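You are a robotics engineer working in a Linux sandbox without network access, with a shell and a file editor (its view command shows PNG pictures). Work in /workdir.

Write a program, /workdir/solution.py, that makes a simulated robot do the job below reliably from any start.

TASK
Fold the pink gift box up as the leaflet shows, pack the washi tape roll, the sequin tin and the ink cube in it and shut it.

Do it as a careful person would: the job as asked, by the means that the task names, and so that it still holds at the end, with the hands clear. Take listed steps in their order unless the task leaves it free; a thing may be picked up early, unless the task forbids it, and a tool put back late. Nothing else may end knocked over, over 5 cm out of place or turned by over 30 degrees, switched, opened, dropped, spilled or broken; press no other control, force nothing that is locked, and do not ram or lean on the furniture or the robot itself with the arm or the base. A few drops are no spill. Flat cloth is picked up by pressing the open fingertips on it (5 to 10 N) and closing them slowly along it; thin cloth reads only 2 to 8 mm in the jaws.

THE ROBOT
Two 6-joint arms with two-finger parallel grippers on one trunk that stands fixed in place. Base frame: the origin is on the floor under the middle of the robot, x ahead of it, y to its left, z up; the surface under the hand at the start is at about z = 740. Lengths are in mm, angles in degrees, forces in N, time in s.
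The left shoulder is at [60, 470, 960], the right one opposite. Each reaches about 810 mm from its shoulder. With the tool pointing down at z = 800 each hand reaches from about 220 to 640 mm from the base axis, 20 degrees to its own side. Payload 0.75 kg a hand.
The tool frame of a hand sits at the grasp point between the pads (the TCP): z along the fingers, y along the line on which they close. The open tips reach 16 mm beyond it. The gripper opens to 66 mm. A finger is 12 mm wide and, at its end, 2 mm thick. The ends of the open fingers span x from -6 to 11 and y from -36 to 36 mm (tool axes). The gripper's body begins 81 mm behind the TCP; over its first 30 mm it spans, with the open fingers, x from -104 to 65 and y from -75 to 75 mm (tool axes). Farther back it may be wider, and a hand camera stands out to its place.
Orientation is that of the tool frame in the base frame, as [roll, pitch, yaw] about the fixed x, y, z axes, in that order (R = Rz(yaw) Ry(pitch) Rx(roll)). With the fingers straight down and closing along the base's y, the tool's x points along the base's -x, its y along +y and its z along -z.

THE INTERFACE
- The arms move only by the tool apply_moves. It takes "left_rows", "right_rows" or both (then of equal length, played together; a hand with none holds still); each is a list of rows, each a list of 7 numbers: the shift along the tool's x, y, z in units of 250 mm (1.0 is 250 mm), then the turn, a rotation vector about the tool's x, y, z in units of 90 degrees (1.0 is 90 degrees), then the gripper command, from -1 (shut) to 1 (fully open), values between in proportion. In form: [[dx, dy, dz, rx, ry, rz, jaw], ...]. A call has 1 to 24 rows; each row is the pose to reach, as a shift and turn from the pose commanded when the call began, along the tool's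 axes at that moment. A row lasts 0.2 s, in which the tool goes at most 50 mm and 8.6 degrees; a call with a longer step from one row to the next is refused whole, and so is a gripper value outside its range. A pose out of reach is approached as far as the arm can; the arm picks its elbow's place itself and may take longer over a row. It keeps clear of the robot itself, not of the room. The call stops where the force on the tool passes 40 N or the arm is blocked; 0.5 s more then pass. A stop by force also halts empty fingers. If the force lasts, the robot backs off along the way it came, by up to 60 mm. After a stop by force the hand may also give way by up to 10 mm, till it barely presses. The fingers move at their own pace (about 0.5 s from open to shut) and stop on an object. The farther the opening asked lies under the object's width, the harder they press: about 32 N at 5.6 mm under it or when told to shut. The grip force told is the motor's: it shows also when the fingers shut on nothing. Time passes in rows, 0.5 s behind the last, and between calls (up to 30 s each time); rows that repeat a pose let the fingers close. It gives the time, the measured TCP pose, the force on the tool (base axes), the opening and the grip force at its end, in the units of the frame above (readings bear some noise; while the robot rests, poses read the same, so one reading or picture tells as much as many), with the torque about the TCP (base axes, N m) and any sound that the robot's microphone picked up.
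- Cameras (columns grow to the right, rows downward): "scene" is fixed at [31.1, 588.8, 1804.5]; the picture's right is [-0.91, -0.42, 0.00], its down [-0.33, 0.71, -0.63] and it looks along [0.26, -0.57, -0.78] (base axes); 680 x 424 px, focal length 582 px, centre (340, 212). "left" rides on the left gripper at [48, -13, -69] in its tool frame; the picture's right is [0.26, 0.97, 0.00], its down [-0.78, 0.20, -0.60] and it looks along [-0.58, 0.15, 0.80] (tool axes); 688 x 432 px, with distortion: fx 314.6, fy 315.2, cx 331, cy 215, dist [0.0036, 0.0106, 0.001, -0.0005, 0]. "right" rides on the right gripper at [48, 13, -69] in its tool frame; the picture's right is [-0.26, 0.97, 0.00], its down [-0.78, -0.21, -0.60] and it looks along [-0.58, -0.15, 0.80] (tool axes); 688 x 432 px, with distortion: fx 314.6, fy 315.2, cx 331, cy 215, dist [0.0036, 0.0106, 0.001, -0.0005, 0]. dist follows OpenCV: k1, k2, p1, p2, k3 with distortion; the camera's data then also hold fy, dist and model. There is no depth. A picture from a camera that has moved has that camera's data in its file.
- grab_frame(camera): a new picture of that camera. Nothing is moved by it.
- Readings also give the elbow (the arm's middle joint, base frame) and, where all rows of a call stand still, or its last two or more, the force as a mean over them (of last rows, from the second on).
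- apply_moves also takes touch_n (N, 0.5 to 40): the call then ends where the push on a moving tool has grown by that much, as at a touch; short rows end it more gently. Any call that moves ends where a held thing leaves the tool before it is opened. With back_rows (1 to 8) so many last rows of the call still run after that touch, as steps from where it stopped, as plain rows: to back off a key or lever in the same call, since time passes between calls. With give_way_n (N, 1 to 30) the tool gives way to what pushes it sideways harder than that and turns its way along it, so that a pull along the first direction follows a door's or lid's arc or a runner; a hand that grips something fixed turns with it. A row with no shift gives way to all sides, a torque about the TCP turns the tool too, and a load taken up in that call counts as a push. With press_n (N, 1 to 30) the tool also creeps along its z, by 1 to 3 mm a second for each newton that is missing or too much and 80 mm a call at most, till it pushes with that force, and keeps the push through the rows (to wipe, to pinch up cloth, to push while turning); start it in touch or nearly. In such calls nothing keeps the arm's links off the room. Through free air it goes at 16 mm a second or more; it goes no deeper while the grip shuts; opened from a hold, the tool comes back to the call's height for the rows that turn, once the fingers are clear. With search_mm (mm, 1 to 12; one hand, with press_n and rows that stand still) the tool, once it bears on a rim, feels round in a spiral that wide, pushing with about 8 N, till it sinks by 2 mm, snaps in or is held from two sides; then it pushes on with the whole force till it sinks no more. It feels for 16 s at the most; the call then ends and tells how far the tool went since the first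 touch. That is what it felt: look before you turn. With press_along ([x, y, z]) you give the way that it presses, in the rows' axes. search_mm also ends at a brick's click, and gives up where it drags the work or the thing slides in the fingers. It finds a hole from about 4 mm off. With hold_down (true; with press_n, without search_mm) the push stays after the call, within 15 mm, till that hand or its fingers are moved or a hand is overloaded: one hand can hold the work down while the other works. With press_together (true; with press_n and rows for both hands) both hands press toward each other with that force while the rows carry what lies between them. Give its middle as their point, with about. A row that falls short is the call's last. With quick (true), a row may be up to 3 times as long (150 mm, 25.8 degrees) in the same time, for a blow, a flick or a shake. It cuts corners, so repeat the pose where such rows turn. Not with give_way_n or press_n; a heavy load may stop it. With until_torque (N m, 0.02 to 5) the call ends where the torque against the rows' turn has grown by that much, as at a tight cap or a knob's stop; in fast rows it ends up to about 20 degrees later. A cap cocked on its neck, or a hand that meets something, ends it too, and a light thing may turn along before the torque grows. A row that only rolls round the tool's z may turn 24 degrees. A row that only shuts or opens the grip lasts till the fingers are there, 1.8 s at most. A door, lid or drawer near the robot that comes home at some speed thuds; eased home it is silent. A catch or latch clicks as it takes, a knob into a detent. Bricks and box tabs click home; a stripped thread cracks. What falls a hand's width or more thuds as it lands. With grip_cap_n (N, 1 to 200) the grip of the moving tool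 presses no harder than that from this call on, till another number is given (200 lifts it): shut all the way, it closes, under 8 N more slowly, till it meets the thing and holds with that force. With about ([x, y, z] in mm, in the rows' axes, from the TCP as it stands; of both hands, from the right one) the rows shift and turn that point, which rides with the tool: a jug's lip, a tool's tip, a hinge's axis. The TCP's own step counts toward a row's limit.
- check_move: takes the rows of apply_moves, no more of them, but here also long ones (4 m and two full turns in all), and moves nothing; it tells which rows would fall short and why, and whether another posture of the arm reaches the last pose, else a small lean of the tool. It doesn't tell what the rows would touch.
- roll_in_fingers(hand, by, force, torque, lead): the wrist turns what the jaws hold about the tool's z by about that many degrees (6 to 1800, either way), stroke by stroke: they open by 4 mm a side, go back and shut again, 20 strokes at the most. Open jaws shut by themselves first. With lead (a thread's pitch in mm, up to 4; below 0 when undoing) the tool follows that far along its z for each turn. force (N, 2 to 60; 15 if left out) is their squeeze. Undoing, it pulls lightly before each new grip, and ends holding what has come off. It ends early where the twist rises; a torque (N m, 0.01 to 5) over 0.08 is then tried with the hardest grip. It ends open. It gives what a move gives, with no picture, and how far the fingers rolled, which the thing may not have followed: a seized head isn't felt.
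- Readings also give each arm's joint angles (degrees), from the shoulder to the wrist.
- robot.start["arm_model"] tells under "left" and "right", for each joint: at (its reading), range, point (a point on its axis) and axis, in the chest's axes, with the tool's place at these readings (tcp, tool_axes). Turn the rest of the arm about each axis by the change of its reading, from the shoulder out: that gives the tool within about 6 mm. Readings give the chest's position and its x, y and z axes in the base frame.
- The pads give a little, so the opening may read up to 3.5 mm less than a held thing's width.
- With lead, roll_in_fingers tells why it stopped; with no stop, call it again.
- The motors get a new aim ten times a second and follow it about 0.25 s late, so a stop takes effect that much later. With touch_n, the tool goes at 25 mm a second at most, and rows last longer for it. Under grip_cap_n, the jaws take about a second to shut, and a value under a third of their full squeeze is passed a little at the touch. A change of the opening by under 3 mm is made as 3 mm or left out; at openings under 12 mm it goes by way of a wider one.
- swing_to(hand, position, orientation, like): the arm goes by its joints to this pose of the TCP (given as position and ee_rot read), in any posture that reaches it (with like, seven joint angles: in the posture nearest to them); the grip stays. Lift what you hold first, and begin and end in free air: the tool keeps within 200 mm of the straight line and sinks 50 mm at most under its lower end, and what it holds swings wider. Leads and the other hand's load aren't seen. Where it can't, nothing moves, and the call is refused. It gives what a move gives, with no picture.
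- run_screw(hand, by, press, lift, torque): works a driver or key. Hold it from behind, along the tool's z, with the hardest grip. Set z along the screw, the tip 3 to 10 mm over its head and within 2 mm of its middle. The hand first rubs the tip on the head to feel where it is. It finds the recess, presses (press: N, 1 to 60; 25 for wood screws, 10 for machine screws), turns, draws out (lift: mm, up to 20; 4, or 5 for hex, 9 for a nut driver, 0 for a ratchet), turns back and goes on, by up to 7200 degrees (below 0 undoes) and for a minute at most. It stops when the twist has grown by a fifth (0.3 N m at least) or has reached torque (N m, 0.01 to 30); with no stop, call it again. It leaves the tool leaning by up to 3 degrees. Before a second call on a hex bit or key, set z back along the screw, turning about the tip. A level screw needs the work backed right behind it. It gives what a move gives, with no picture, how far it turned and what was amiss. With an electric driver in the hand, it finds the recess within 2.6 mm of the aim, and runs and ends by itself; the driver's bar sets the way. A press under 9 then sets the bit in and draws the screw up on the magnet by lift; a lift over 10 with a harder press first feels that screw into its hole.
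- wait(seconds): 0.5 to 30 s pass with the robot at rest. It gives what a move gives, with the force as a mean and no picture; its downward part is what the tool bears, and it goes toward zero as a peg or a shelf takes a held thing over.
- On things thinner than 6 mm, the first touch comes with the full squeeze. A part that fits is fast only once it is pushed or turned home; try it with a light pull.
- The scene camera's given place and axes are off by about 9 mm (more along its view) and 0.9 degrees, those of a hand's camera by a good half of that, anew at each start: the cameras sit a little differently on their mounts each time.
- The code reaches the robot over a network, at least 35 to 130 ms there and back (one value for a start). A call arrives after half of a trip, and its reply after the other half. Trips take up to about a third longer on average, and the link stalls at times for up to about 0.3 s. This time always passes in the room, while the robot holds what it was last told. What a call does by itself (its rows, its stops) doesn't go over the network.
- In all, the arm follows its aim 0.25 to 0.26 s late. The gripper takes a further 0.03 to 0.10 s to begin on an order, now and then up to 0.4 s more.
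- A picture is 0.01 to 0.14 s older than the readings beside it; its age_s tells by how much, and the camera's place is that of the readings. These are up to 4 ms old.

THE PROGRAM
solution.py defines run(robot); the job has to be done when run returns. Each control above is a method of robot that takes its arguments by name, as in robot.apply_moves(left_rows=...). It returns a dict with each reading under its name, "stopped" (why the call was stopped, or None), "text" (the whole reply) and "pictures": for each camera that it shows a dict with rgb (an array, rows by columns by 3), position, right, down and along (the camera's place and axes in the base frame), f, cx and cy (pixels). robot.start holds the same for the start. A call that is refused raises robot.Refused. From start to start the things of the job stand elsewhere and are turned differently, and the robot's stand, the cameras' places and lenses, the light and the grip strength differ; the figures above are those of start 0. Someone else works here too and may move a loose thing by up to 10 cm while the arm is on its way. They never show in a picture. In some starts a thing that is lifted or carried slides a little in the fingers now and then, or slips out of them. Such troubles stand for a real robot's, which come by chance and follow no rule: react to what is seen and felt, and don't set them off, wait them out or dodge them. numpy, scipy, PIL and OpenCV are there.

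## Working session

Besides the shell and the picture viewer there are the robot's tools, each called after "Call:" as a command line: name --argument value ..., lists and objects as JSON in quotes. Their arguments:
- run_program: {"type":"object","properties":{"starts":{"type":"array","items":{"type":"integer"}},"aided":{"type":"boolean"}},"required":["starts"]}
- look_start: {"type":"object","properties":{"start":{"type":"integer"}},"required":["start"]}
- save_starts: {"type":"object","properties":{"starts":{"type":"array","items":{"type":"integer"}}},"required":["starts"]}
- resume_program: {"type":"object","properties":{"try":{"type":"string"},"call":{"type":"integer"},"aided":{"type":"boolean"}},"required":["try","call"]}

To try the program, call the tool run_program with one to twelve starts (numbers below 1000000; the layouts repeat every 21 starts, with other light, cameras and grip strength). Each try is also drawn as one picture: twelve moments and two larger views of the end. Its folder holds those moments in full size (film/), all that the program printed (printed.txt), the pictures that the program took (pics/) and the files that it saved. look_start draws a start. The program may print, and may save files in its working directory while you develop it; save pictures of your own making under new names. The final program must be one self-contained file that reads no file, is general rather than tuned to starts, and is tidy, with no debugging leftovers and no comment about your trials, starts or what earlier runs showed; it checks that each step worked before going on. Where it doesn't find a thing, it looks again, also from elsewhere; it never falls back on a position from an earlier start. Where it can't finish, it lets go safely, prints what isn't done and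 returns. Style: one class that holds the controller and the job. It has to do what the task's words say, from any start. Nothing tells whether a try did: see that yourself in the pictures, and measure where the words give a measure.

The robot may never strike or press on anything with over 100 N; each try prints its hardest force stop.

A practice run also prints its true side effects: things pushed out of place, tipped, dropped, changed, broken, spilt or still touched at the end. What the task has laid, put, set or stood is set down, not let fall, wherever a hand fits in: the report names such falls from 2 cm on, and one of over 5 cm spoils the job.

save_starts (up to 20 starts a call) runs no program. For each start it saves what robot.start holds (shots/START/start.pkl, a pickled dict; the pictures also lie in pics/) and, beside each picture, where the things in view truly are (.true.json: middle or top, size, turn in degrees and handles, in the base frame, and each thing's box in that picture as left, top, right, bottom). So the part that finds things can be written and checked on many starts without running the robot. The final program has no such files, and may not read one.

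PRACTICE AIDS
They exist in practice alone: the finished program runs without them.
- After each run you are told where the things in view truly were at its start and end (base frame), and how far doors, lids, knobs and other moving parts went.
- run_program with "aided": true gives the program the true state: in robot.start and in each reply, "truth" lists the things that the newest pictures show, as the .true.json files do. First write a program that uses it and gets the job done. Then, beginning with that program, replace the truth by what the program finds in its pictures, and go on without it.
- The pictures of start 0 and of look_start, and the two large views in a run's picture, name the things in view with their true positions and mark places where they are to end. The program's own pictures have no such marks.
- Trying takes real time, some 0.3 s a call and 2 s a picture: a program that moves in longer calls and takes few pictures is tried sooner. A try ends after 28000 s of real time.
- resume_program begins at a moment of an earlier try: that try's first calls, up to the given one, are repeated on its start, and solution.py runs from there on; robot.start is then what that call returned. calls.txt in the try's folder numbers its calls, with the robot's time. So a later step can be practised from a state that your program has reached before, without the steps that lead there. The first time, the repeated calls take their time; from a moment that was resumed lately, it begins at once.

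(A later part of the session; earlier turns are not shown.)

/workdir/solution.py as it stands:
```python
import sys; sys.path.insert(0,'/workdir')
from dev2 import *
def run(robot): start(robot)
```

Call:
run_program --starts '[1,2,4,14]' --aided true

```text
start 1: the program ran to its end; ended at 75 s after 35 calls; force stops 0; side effects: none; picture: runs/077_start1/film.png
truly, at the start (base frame, mm): pink gift box middle [397.0, 3.0, 741.0], turned -162.0 degrees; washi tape roll middle [291.0, -288.0, 750.0], turned -82.0 degrees; pink gift box inside top [398.0, 1.0, 743.0], turned -162.0 degrees; sequin tin middle [419.0, -334.0, 750.0], turned -103.0 degrees; ink cube middle [579.0, -297.0, 750.0], turned -101.0 degrees; price board middle [409.0, -487.0, 777.0], turned -90.0 degrees; header sign middle [489.0, -487.0, 779.0], turned -90.0 degrees; stand post middle [574.0, -452.0, 835.0], turned -90.0 degrees; stand post middle [574.0, -522.0, 835.0], turned -90.0 degrees; ball nut middle [329.0, -455.0, 752.0], turned -90.0 degrees; parts holder middle [492.0, -487.0, 752.0], turned -90.0 degrees; ball nut middle [329.0, -519.0, 752.0], turned -90.0 degrees; pink gift box lid flap middle [480.0, -252.0, 741.0], turned to 0.0 degrees (shut 90.0, open 0.0); charm peg middle [393.0, -646.0, 758.0], turned -90.0 degrees; pink gift box right lid wing middle [366.0, -203.0, 741.0], turned to 0.0 degrees (shut 90.0, open 0.0); pink gift box right side middle [298.0, -29.0, 741.0], turned to 0.0 degrees (shut 90.0, open 0.0)
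truly, at the end (base frame, mm): pink gift box middle [397.0, 3.0, 741.0], turned -162.0 degrees; pink gift box inside top [398.0, 1.0, 743.0], turned -162.0 degrees; ink cube middle [579.0, -297.0, 750.0], turned -101.0 degrees; pink gift box lid middle [454.0, -171.0, 741.0], turned to 0.0 degrees (shut 90.0, open 0.0); pink gift box back wall middle [426.0, -87.0, 741.0], turned to -0.0 degrees (shut 90.0, open 0.0); pink gift box right front ear middle [268.0, 63.0, 741.0], turned to -0.0 degrees (shut 90.0, open 0.0); pink gift box wall top middle [360.0, 117.0, 741.0], turned to -0.0 degrees (shut 90.0, open 0.0); pink gift box inner wall middle [352.0, 141.0, 741.0], turned to 0.0 degrees (shut 90.0, open 0.0); pink gift box front wall middle [368.0, 93.0, 741.0], turned to -0.0 degrees (shut 90.0, open 0.0); pink gift box left lid wing middle [544.0, -145.0, 741.0], turned to 0.0 degrees (shut 90.0, open 0.0); pink gift box left back ear middle [525.0, -54.0, 741.0], turned to 0.0 degrees (shut 90.0, open 0.0); pink gift box right lid wing middle [366.0, -203.0, 741.0], turned to 0.0 degrees (shut 90.0, open 0.0); pink gift box right back ear middle [327.0, -118.0, 741.0], turned to 0.0 degrees (shut 90.0, open 0.0); pink gift box lid flap middle [480.0, -252.0, 741.0], turned to 0.0 degrees (shut 90.0, open 0.0); pink gift box right side middle [298.0, -29.0, 741.0], turned to 0.0 degrees (shut 90.0, open 0.0); pink gift box left side middle [496.0, 35.0, 741.0], turned to 0.0 degrees (shut 90.0, open 0.0)
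truly, parts that move: pink gift box lid flap turns from 90 (shut) to 0 (open) degrees: 0 at the start, 0 to 0 on the way, 0 at the end; pink gift box right lid wing turns from 90 (shut) to 0 (open) degrees: 0 at the start, 0 to 0 on the way, 0 at the end; pink gift box right side turns from 90 (shut) to 0 (open) degrees: 0 at the start, 0 to 0 on the way, 0 at the end; pink gift box right back ear turns from 90 (shut) to 0 (open) degrees: 0 at the start, 0 to 0 on the way, 0 at the end; pink gift box lid turns from 90 (shut) to 0 (open) degrees: 0 at the start, 0 to 0 on the way, 0 at the end; pink gift box right front ear turns from 90 (shut) to 0 (open) degrees: -0 at the start, -0 to -0 on the way, -0 at the end; pink gift box back wall turns from 90 (shut) to 0 (open) degrees: -0 at the start, -0 to -0 on the way, -0 at the end; pink gift box front wall turns from 90 (shut) to 0 (open) degrees: -0 at the start, -0 to -0 on the way, -0 at the end
#24 cal True [399.3   4.8  18.3] gauge [2.3 1.8 0.3] offs [-0.2 -0.2 -0.1  0.4  0.2  1.7] [ 0.6 -0.2  0.1 -0.4 -1.6 -3.2] 13s
Trying to move the box to lift the near side: the right hand cannot reach [ 462. -209.  834.].
  at #29 ['bring:1057', 'posture:736', 'choose:732']
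#35 t75 move the box to lift the near side (from 28): [399   5  18] 
real 107s cpu 12s began 08:07:24 {'grab_frame': (14, 24), 'apply_moves': (21, 66)}

start 2: the program ran to its end; ended at 95 s after 41 calls; force stops 0; side effects: none; picture: runs/077_start2/film.png
truly, at the start (base frame, mm): pink gift box middle [444.0, 2.0, 741.0], turned 171.0 degrees; washi tape roll middle [302.0, -311.0, 750.0], turned -92.0 degrees; pink gift box inside top [444.0, 0.0, 743.0], turned 171.0 degrees; sequin tin middle [412.0, -341.0, 750.0], turned -111.0 degrees; ink cube middle [547.0, -327.0, 750.0], turned -106.0 degrees; pink gift box right side middle [341.0, 18.0, 741.0], turned to 0.0 degrees (shut 90.0, open 0.0); pink gift box right back ear middle [327.0, -75.0, 741.0], turned to 0.0 degrees (shut 90.0, open 0.0); pink gift box right front ear middle [356.0, 113.0, 741.0], turned to -0.0 degrees (shut 90.0, open 0.0); pink gift box back wall middle [429.0, -91.0, 741.0], turned to -0.0 degrees (shut 90.0, open 0.0); pink gift box front wall middle [458.0, 95.0, 741.0], turned to -0.0 degrees (shut 90.0, open 0.0); pink gift box wall top middle [462.0, 120.0, 741.0], turned to -0.0 degrees (shut 90.0, open 0.0); pink gift box inner wall middle [466.0, 146.0, 741.0], turned to 0.0 degrees (shut 90.0, open 0.0); pink gift box right lid wing middle [322.0, -168.0, 741.0], turned to 0.0 degrees (shut 90.0, open 0.0); pink gift box left side middle [547.0, -14.0, 741.0], turned to 0.0 degrees (shut 90.0, open 0.0); pink gift box lid flap middle [403.0, -263.0, 741.0], turned to 0.0 degrees (shut 90.0, open 0.0); pink gift box lid middle [416.0, -179.0, 741.0], turned to 0.0 degrees (shut 90.0, open 0.0)
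truly, at the end (base frame, mm): pink gift box middle [411.0, 45.0, 742.0], turned -176.0 degrees; washi tape roll middle [302.0, -311.0, 750.0], turned -92.0 degrees; pink gift box inside top [412.0, 43.0, 743.0], turned -176.0 degrees; sequin tin middle [412.0, -341.0, 750.0], turned -111.0 degrees; ink cube middle [547.0, -327.0, 750.0], turned -106.0 degrees; pink gift box inner wall middle [401.0, 190.0, 742.0], turned to -0.0 degrees (shut 90.0, open 0.0); pink gift box wall top middle [403.0, 165.0, 742.0], turned to -0.0 degrees (shut 90.0, open 0.0); pink gift box right back ear middle [315.0, -56.0, 742.0], turned to 0.2 degrees (shut 90.0, open 0.0); pink gift box front wall middle [405.0, 139.0, 742.0], turned to 0.1 degrees (shut 90.0, open 0.0); pink gift box back wall middle [418.0, -49.0, 742.0], turned to -0.0 degrees (shut 90.0, open 0.0); pink gift box right lid wing middle [331.0, -147.0, 742.0], turned to 0.4 degrees (shut 90.0, open 0.0); pink gift box lid middle [425.0, -138.0, 742.0], turned to 0.0 degrees (shut 90.0, open 0.0); pink gift box left front ear middle [508.0, 149.0, 742.0], turned to 0.0 degrees (shut 90.0, open 0.0); pink gift box right front ear middle [301.0, 134.0, 742.0], turned to 0.0 degrees (shut 90.0, open 0.0); pink gift box right side middle [307.0, 37.0, 742.0], turned to 0.3 degrees (shut 90.0, open 0.0); pink gift box lid flap middle [431.0, -222.0, 742.0], turned to 0.2 degrees (shut 90.0, open 0.0)
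truly, parts that move: pink gift box right side turns from 90 (shut) to 0 (open) degrees: 0 at the start, 0 to 0.3 on the way, 0.3 at the end; pink gift box right back ear turns from 90 (shut) to 0 (open) degrees: 0 at the start, 0 to 0.2 on the way, 0.2 at the end; pink gift box right front ear turns from 90 (shut) to 0 (open) degrees: -0 at the start, -0 to -0 on the way, 0 at the end; pink gift box back wall turns from 90 (shut) to 0 (open) degrees: -0 at the start, -0 to -0 on the way, -0 at the end; pink gift box front wall turns from 90 (shut) to 0 (open) degrees: -0 at the start, -0 to 0.1 on the way, 0.1 at the end; pink gift box wall top turns from 90 (shut) to 0 (open) degrees: -0 at the start, -0 to -0 on the way, -0 at the end; pink gift box inner wall turns from 90 (shut) to 0 (open) degrees: 0 at the start, 0 to 0 on the way, -0 at the end; pink gift box right lid wing turns from 90 (shut) to 0 (open) degrees: 0 at the start, 0 to 0.4 on the way, 0.4 at the end
#24 cal True [449.9   3.4  -8.8] gauge [5.9 1.4 0.2] offs [-1.2 -0.7  0.9  2.6 -1.7 -0.1] [-1.1 -0.2 -0.1  3.6 -1.4 -1.5] 14s
#41 t95 move the box to lift the near side (from 28): [416  47   4] 
real 137s cpu 12s began 08:07:24 {'apply_moves': (27, 96), 'grab_frame': (14, 23)}

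start 4: the program ran to its end; ended at 80 s after 35 calls; force stops 0; side effects: none; picture: runs/077_start4/film.png
truly, at the start (base frame, mm): pink gift box middle [366.0, 27.0, 741.0], turned -166.0 degrees; washi tape roll middle [313.0, -355.0, 750.0], turned -76.0 degrees; pink gift box inside top [366.0, 26.0, 743.0], turned -166.0 degrees; sequin tin middle [474.0, -352.0, 750.0], turned -81.0 degrees; ink cube middle [545.0, -274.0, 750.0], turned -59.0 degrees; pink gift box right side middle [265.0, 3.0, 741.0], turned to 0.0 degrees (shut 90.0, open 0.0); pink gift box right back ear middle [287.0, -88.0, 741.0], turned to 0.0 degrees (shut 90.0, open 0.0); pink gift box back wall middle [388.0, -64.0, 741.0], turned to -0.0 degrees (shut 90.0, open 0.0); pink gift box right front ear middle [242.0, 97.0, 741.0], turned to -0.0 degrees (shut 90.0, open 0.0); pink gift box front wall middle [344.0, 119.0, 741.0], turned to -0.0 degrees (shut 90.0, open 0.0); pink gift box wall top middle [338.0, 144.0, 741.0], turned to -0.0 degrees (shut 90.0, open 0.0); pink gift box right lid wing middle [318.0, -176.0, 741.0], turned to 0.0 degrees (shut 90.0, open 0.0); pink gift box inner wall middle [332.0, 169.0, 741.0], turned to 0.0 degrees (shut 90.0, open 0.0); pink gift box left side middle [467.0, 52.0, 741.0], turned to 0.0 degrees (shut 90.0, open 0.0); pink gift box lid middle [409.0, -151.0, 741.0], turned to -0.0 degrees (shut 90.0, open 0.0); pink gift box left back ear middle [489.0, -39.0, 741.0], turned to 0.0 degrees (shut 90.0, open 0.0)
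truly, at the end (base frame, mm): pink gift box middle [366.0, 27.0, 741.0], turned -166.0 degrees; washi tape roll middle [313.0, -355.0, 750.0], turned -76.0 degrees; pink gift box inside top [366.0, 26.0, 743.0], turned -166.0 degrees; sequin tin middle [474.0, -352.0, 750.0], turned -81.0 degrees; ink cube middle [545.0, -274.0, 750.0], turned -59.0 degrees; pink gift box back wall middle [388.0, -64.0, 741.0], turned to -0.0 degrees (shut 90.0, open 0.0); pink gift box lid middle [409.0, -151.0, 741.0], turned to -0.0 degrees (shut 90.0, open 0.0); pink gift box right front ear middle [242.0, 97.0, 741.0], turned to -0.0 degrees (shut 90.0, open 0.0); pink gift box wall top middle [338.0, 144.0, 741.0], turned to -0.0 degrees (shut 90.0, open 0.0); pink gift box inner wall middle [332.0, 169.0, 741.0], turned to 0.0 degrees (shut 90.0, open 0.0); pink gift box front wall middle [344.0, 119.0, 741.0], turned to -0.0 degrees (shut 90.0, open 0.0); pink gift box left lid wing middle [501.0, -131.0, 741.0], turned to 0.0 degrees (shut 90.0, open 0.0); pink gift box left back ear middle [489.0, -39.0, 741.0], turned to 0.0 degrees (shut 90.0, open 0.0); pink gift box right lid wing middle [318.0, -176.0, 741.0], turned to 0.0 degrees (shut 90.0, open 0.0); pink gift box right back ear middle [287.0, -88.0, 741.0], turned to 0.0 degrees (shut 90.0, open 0.0); pink gift box lid flap middle [429.0, -233.0, 741.0], turned to 0.0 degrees (shut 90.0, open 0.0)
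truly, parts that move: pink gift box right side turns from 90 (shut) to 0 (open) degrees: 0 at the start, 0 to 0 on the way, 0 at the end; pink gift box right back ear turns from 90 (shut) to 0 (open) degrees: 0 at the start, 0 to 0 on the way, 0 at the end; pink gift box back wall turns from 90 (shut) to 0 (open) degrees: -0 at the start, -0 to -0 on the way, -0 at the end; pink gift box right front ear turns from 90 (shut) to 0 (open) degrees: -0 at the start, -0 to -0 on the way, -0 at the end; pink gift box front wall turns from 90 (shut) to 0 (open) degrees: -0 at the start, -0 to -0 on the way, -0 at the end; pink gift box wall top turns from 90 (shut) to 0 (open) degrees: -0 at the start, -0 to -0 on the way, -0 at the end; pink gift box right lid wing turns from 90 (shut) to 0 (open) degrees: 0 at the start, 0 to 0 on the way, 0 at the end; pink gift box inner wall turns from 90 (shut) to 0 (open) degrees: 0 at the start, 0 to 0 on the way, 0 at the end
#24 cal True [366.4  31.5  14.5] gauge [0.4 4.5 0.5] offs [-0.4 -0.1  0.4 -1.3  1.2 -0.1] [ 2.1  0.5 -0.5 -3.9 -1.9  3.6] 13s
Trying to move the box to lift the near side: the right hand cannot reach [ 414. -185.  834.].
  at #29 ['bring:1057', 'posture:736', 'choose:732']
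#35 t80 move the box to lift the near side (from 28): [367  33  14] 
real 111s cpu 12s began 08:07:22 {'apply_moves': (21, 69), 'grab_frame': (14, 25)}

start 14: the program ran to its end; ended at 95 s after 41 calls; force stops 0; side effects: none; picture: runs/077_start14/film.png
truly, at the start (base frame, mm): pink gift box middle [447.0, 39.0, 741.0], turned 175.0 degrees; washi tape roll middle [357.0, -304.0, 750.0], turned -119.0 degrees; pink gift box inside top [446.0, 37.0, 743.0], turned 175.0 degrees; sequin tin middle [533.0, -312.0, 750.0], turned -74.0 degrees; ink cube middle [664.0, -264.0, 750.0], turned -110.0 degrees; price board middle [459.0, -437.0, 777.0], turned -90.0 degrees; ball nut middle [379.0, -405.0, 752.0], turned -90.0 degrees; pink gift box lid flap middle [425.0, -228.0, 741.0], turned to 0.0 degrees (shut 90.0, open 0.0); header sign middle [539.0, -437.0, 779.0], turned -90.0 degrees; ball nut middle [379.0, -469.0, 752.0], turned -90.0 degrees; pink gift box right side middle [343.0, 47.0, 741.0], turned to 0.0 degrees (shut 90.0, open 0.0); stand post middle [624.0, -402.0, 835.0], turned -90.0 degrees; pink gift box right front ear middle [351.0, 144.0, 741.0], turned to -0.0 degrees (shut 90.0, open 0.0); parts holder middle [542.0, -437.0, 752.0], turned -90.0 degrees; pink gift box lid middle [432.0, -144.0, 741.0], turned to 0.0 degrees (shut 90.0, open 0.0); pink gift box front wall middle [454.0, 133.0, 741.0], turned to -0.0 degrees (shut 90.0, open 0.0)
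truly, at the end (base frame, mm): pink gift box middle [429.0, 49.0, 742.0], turned -179.0 degrees; washi tape roll middle [357.0, -304.0, 750.0], turned -119.0 degrees; pink gift box inside top [429.0, 47.0, 743.0], turned -179.0 degrees; sequin tin middle [533.0, -312.0, 750.0], turned -74.0 degrees; ink cube middle [664.0, -264.0, 750.0], turned -110.0 degrees; pink gift box inner wall middle [427.0, 195.0, 742.0], turned to -0.0 degrees (shut 90.0, open 0.0); pink gift box wall top middle [427.0, 169.0, 742.0], turned to -0.0 degrees (shut 90.0, open 0.0); pink gift box right back ear middle [326.0, -46.0, 742.0], turned to 0.1 degrees (shut 90.0, open 0.0); pink gift box front wall middle [428.0, 143.0, 742.0], turned to 0.0 degrees (shut 90.0, open 0.0); pink gift box right lid wing middle [337.0, -138.0, 742.0], turned to 0.1 degrees (shut 90.0, open 0.0); pink gift box back wall middle [430.0, -45.0, 742.0], turned to -0.0 degrees (shut 90.0, open 0.0); pink gift box lid middle [431.0, -134.0, 741.0], turned to 0.0 degrees (shut 90.0, open 0.0); pink gift box right front ear middle [324.0, 145.0, 742.0], turned to 0.0 degrees (shut 90.0, open 0.0); pink gift box right side middle [324.0, 48.0, 742.0], turned to 0.1 degrees (shut 90.0, open 0.0); pink gift box left front ear middle [532.0, 147.0, 742.0], turned to 0.0 degrees (shut 90.0, open 0.0); pink gift box lid flap middle [432.0, -219.0, 742.0], turned to 0.1 degrees (shut 90.0, open 0.0)
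truly, parts that move: pink gift box lid flap turns from 90 (shut) to 0 (open) degrees: 0 at the start, 0 to 0.1 on the way, 0.1 at the end; pink gift box right side turns from 90 (shut) to 0 (open) degrees: 0 at the start, 0 to 0.1 on the way, 0.1 at the end; pink gift box right front ear turns from 90 (shut) to 0 (open) degrees: -0 at the start, -0 to -0 on the way, 0 at the end; pink gift box lid turns from 90 (shut) to 0 (open) degrees: 0 at the start, 0 to 0 on the way, 0 at the end; pink gift box front wall turns from 90 (shut) to 0 (open) degrees: -0 at the start, -0 to -0 on the way, 0 at the end; pink gift box right lid wing turns from 90 (shut) to 0 (open) degrees: 0 at the start, 0 to 0.1 on the way, 0.1 at the end; pink gift box right back ear turns from 90 (shut) to 0 (open) degrees: 0 at the start, 0 to 0.1 on the way, 0.1 at the end; pink gift box wall top turns from 90 (shut) to 0 (open) degrees: -0 at the start, -0 to -0 on the way, -0 at the end
#24 cal True [450.5  37.3  -4.7] gauge [ 3.5 -1.7  0.3] offs [ 0.5  0.5 -0.6 -1.2 -0.6 -1.5] [ 0.1  0.3 -0.3 -1.3 -0.3 -0.2] 13s
#41 t94 move the box to lift the near side (from 28): [433  49   0] 
real 138s cpu 12s began 08:07:22 {'grab_frame': (14, 26), 'apply_moves': (27, 94)}
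```

```bash
cd /workdir && sed -n '/def press_over/,/def withdraw/p' job.py; grep -v "^ *#" runs/053_start3/solution.py | head -40; cut -c1-200 runs/053_start3/printed.txt | head -50
```

```text
    def press_over(self, hand, name, spot, R, top, force):
        """Push a standing panel over with the shut fingers, to an angle from which it springs back."""
        start = self.angles[name]

        def at(angle, clear=0.0):
            push = force * np.clip((angle - start) / (top - start), 0, 1)
            return Stop(self.touching(name, {name: angle}, R, spot, clear), push * self.panel(name, {name: angle})[:3, 2])

        first = at(start, 9).pose
        self.move(**{hand: [Stop(self.posture(hand, shifted(first, 45 * Z), first, at(top).pose), jaw=0), first]})
        self.settle(hand, first, 2)
        for part in np.array_split(np.linspace(start, top, 12), 3):
            self.move(speed=60, **{hand: [at(a) for a in part]})
            self.trace("part", hand)
        self.settle(hand, at(top).pose, 1)
        self.trace("top", hand)
        self.read(self.robot.wait(seconds=6))
        self.angles[name] = rest = 0.655 * (top - 11)
        self.move(speed=80, **{hand: [at(a) for a in np.linspace(top, rest, 6)]
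                               + [at(rest, 10).pose, shifted(at(rest, 10).pose, 45 * Z)]})

    def hold_floor(self, hand, y, push, x=0.0, lean=30):
        """Pin the floor, or the lid while it lies flat, to the table with the shut fingers."""
        s = SIGN[hand]
        T = self.box @ finger_at(aim(-s * 82, lean, s * 90), (x, y, 3.5))
        above = [T @ pose((0, 0, -d)) for d in (75, 8)]
        self.move(**{hand: [Stop(self.posture(hand, *above), jaw=0), above[1]]})
        self.settle(hand, above[1], 2)
        self.move(speed=50, **{hand: [T, Stop(T, -push * Z)]})

    def withdraw(self, hand, distance=75):
import sys; sys.path.insert(0,'/workdir')
from exp import *
def run(robot):
    j=resume(robot,'052',110)
    try: go(j)
    finally: j.dump()
def go(j):
    fake=j.robot.start.get('fake')
    quiet=lambda *a:0
    loud=lambda t,*hs:[tell(j,k,t,k) for k in hs]
    j.trace=quiet
    def peek(h):
        j.move(**{h:[Stop(j.posture(h,j.lookout(h)),jaw=66)]}); tell(j,h,'peek',h); settruth(j)
    h='left'
    j.box=on_table(411.6,47.2,5); j.angles.update({'near side':26,'far side':25})
    for name in ('far side','near side'):
        j.moving=(name,)
        j.grip_and_turn(h,name,42,45,j.box[:3,1],120); peek(h)
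    j.hold_floor('right',-30,20)
    j.trace=loud
    for name,sx in (('far side',1),('near side',-1)):
        j.moving=(name,)
        j.press_over(h,name,(sx*118,35),j.box[:3,:3]@aim(-82,30,90),160,7); peek(h)
        if j.angles[name]<70: return
    j.withdraw('right',30); j.hold_floor('right',15,20)
    for hand,other,end in (('left','right','front'),('right','left','back')):
        if end=='back':
            j.withdraw('right'); j.move(right=[j.posture(hand,j.lookout(hand))])
            j.hold_floor(other,-15,20)
        for side in ('near','far'):
            j.moving=(f'{side} {end} ear',)
            j.fold_ear(hand,f'{side} {end} ear',157); peek(hand)
            if true(j,f'{side} {end} ear')<30: return
    j.withdraw('left')
    check(j)
! far side slant 45 [  22.5   59.5   57.9 -126.   -65.2  101.9]
#117 peek l tip [-73, 127, 162] F [4, -6, -1] op 66.1 | nS=26 box(406, 48, 6, 0)
! near side slant 17 [ 66.7  26.  115.2 -45.1  23.5  18.8]
#123 peek l tip [-74, 126, 159] F [4, -5, -1] op 66.1 | nS=64 box(409, 50, 8, 0)
#133 part l tip [87, 37, 34] F [9, -5, -4] op 0.0 | fS=101 box(409, 51, 8, 0)
#135 part l tip [59, 37, 33] F [8, -3, -1] op 0.0 | fS=135
#137 part l tip [61, 42, 23] F [10, -2, 12] op 0.0 | fFE=-18 fS=143 fBE=-18
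#142 top l tip [48, 35, 18] F [15, 1, 8] op 0.0 | fFE=-69 fS=159 fBE=-71 box(408, 50, 8, 0)
#146 peek l tip [-73, 127, 161] F [4, -6, -1] op 66.1 | fS=91 fBE=-36 fFE=-34
#150 part l tip [-89, 35, 38] F [-4, 5, 3] op 0.0 | nS=91
#152 part l tip [-64, 35, 33] F [-5, 5, 4] op 0.0 | nS=129
#154 part l tip [-65, 27, 20] F [-12, 8, 18] op 0.0 | nS=144 nFE=-20 nBE=-20
#159 top l tip [-40, 39, 17] F [-7, -4, 12] op 0.0 | nFE=-66 nS=158 nBE=-67 box(419, 51, 0, 0)
#163 peek l tip [-72, 128, 159] F [4, -5, -2] op 66.1 | nS=94 nBE=-39 nFE=-37
! near front ear 90 [ 41.6  17.  138.2 -69.8 -36.6  29.3] [48, 44, 40, 34, 26, 18]
#171 part l tip [-79, 95, 8] F [-4, 3, 3] op 47.9 | nFE=54 nS=92
#173 part l tip [-70, 55, 8] F [-3, 4, 4] op 42.0 | nFE=119 nS=91
#175 part l tip [-75, 33, 8] F [-1, 2, -1] op 18.2 | nFE=159 box(419, 50, 0, 0)
#180 top l tip [-74, 32, 10] F [3, -4, -4] op 18.5 | nS=92
#184 peek l tip [-73, 127, 158] F [0, 0, -3] op 66.1 | nFE=94
! far front ear 90 [  18.4   56.3   57.9   58.2   63.2 -100. ] [48, 44, 40, 34, 26, 18]
#191 part l tip [75, 92, 15] F [8, -2, -5] op 47.9 | fFE=61
#193 part l tip [66, 54, 18] F [-5, 4, 3] op 40.9 | fFE=119 fS=88
#195 part l tip [74, 33, 16] F [-6, 4, 3] op 17.6 | fFE=160 fS=90
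#199 top l tip [73, 34, 12] F [0, 0, 4] op 18.5 | fFE=159 fS=94
#203 peek l tip [-72, 126, 159] F [5, -4, -3] op 66.1 | fFE=94 fS=91 box(418, 50, 1, 0)
! near back ear 90 [ 51.5  24.9 122.4 -68.2 -31.4  40.5] [48, 44, 40, 34, 26, 18]
#213 part r tip [-76, -96, 14] F [-4, -4, 3] op 47.9 | nBE=57 nS=91 box(418, 48, 1, 0)
#215 part r tip [-68, -54, 13] F [-3, -4, 2] op 42.0 | nBE=121 nS=90
#217 part r tip [-74, -32, 12] F [-3, -4, 3] op 17.9 | nBE=161 nS=92
#220 top r tip [-74, -33, 12] F [-6, -5, 3] op 18.2 | 
#224 peek r tip [-72, -126, 159] F [1, 1, -3] op 65.8 | nBE=95
! far back ear 100 [ 28.3  60.6  49.2  58.2  49.4 -83.1] [48, 44, 42, 37, 31, 24]
Traceback (most recent call last):
  File "solution.py", line 5, in run
    try: go(j)
         ~~^^^
  File "solution.py", line 32, in go
    j.fold_ear(hand,f'{side} {end} ear',157); peek(hand)
    ~~~~~~~~~~^^^^^^^^^^^^^^^^^^^^^^^^^^^^^^
  File "/workdir/job.py", line 209, in fold_ear
    self.move(**{hand: [Stop(posture, jaw=first.jaw), first]})
    ~~~~~~~~~^^^^^^^^^^^^^^^^^^^^^^^^^^^^^^^^^^^^^^^^^^^^^^^^^
  File "/workdir/exp.py", line 21, in move
    s.note(); r=Job.move(s,*a,**k); s.note()
                ~~~~~~~~^^^^^^^^^^
```

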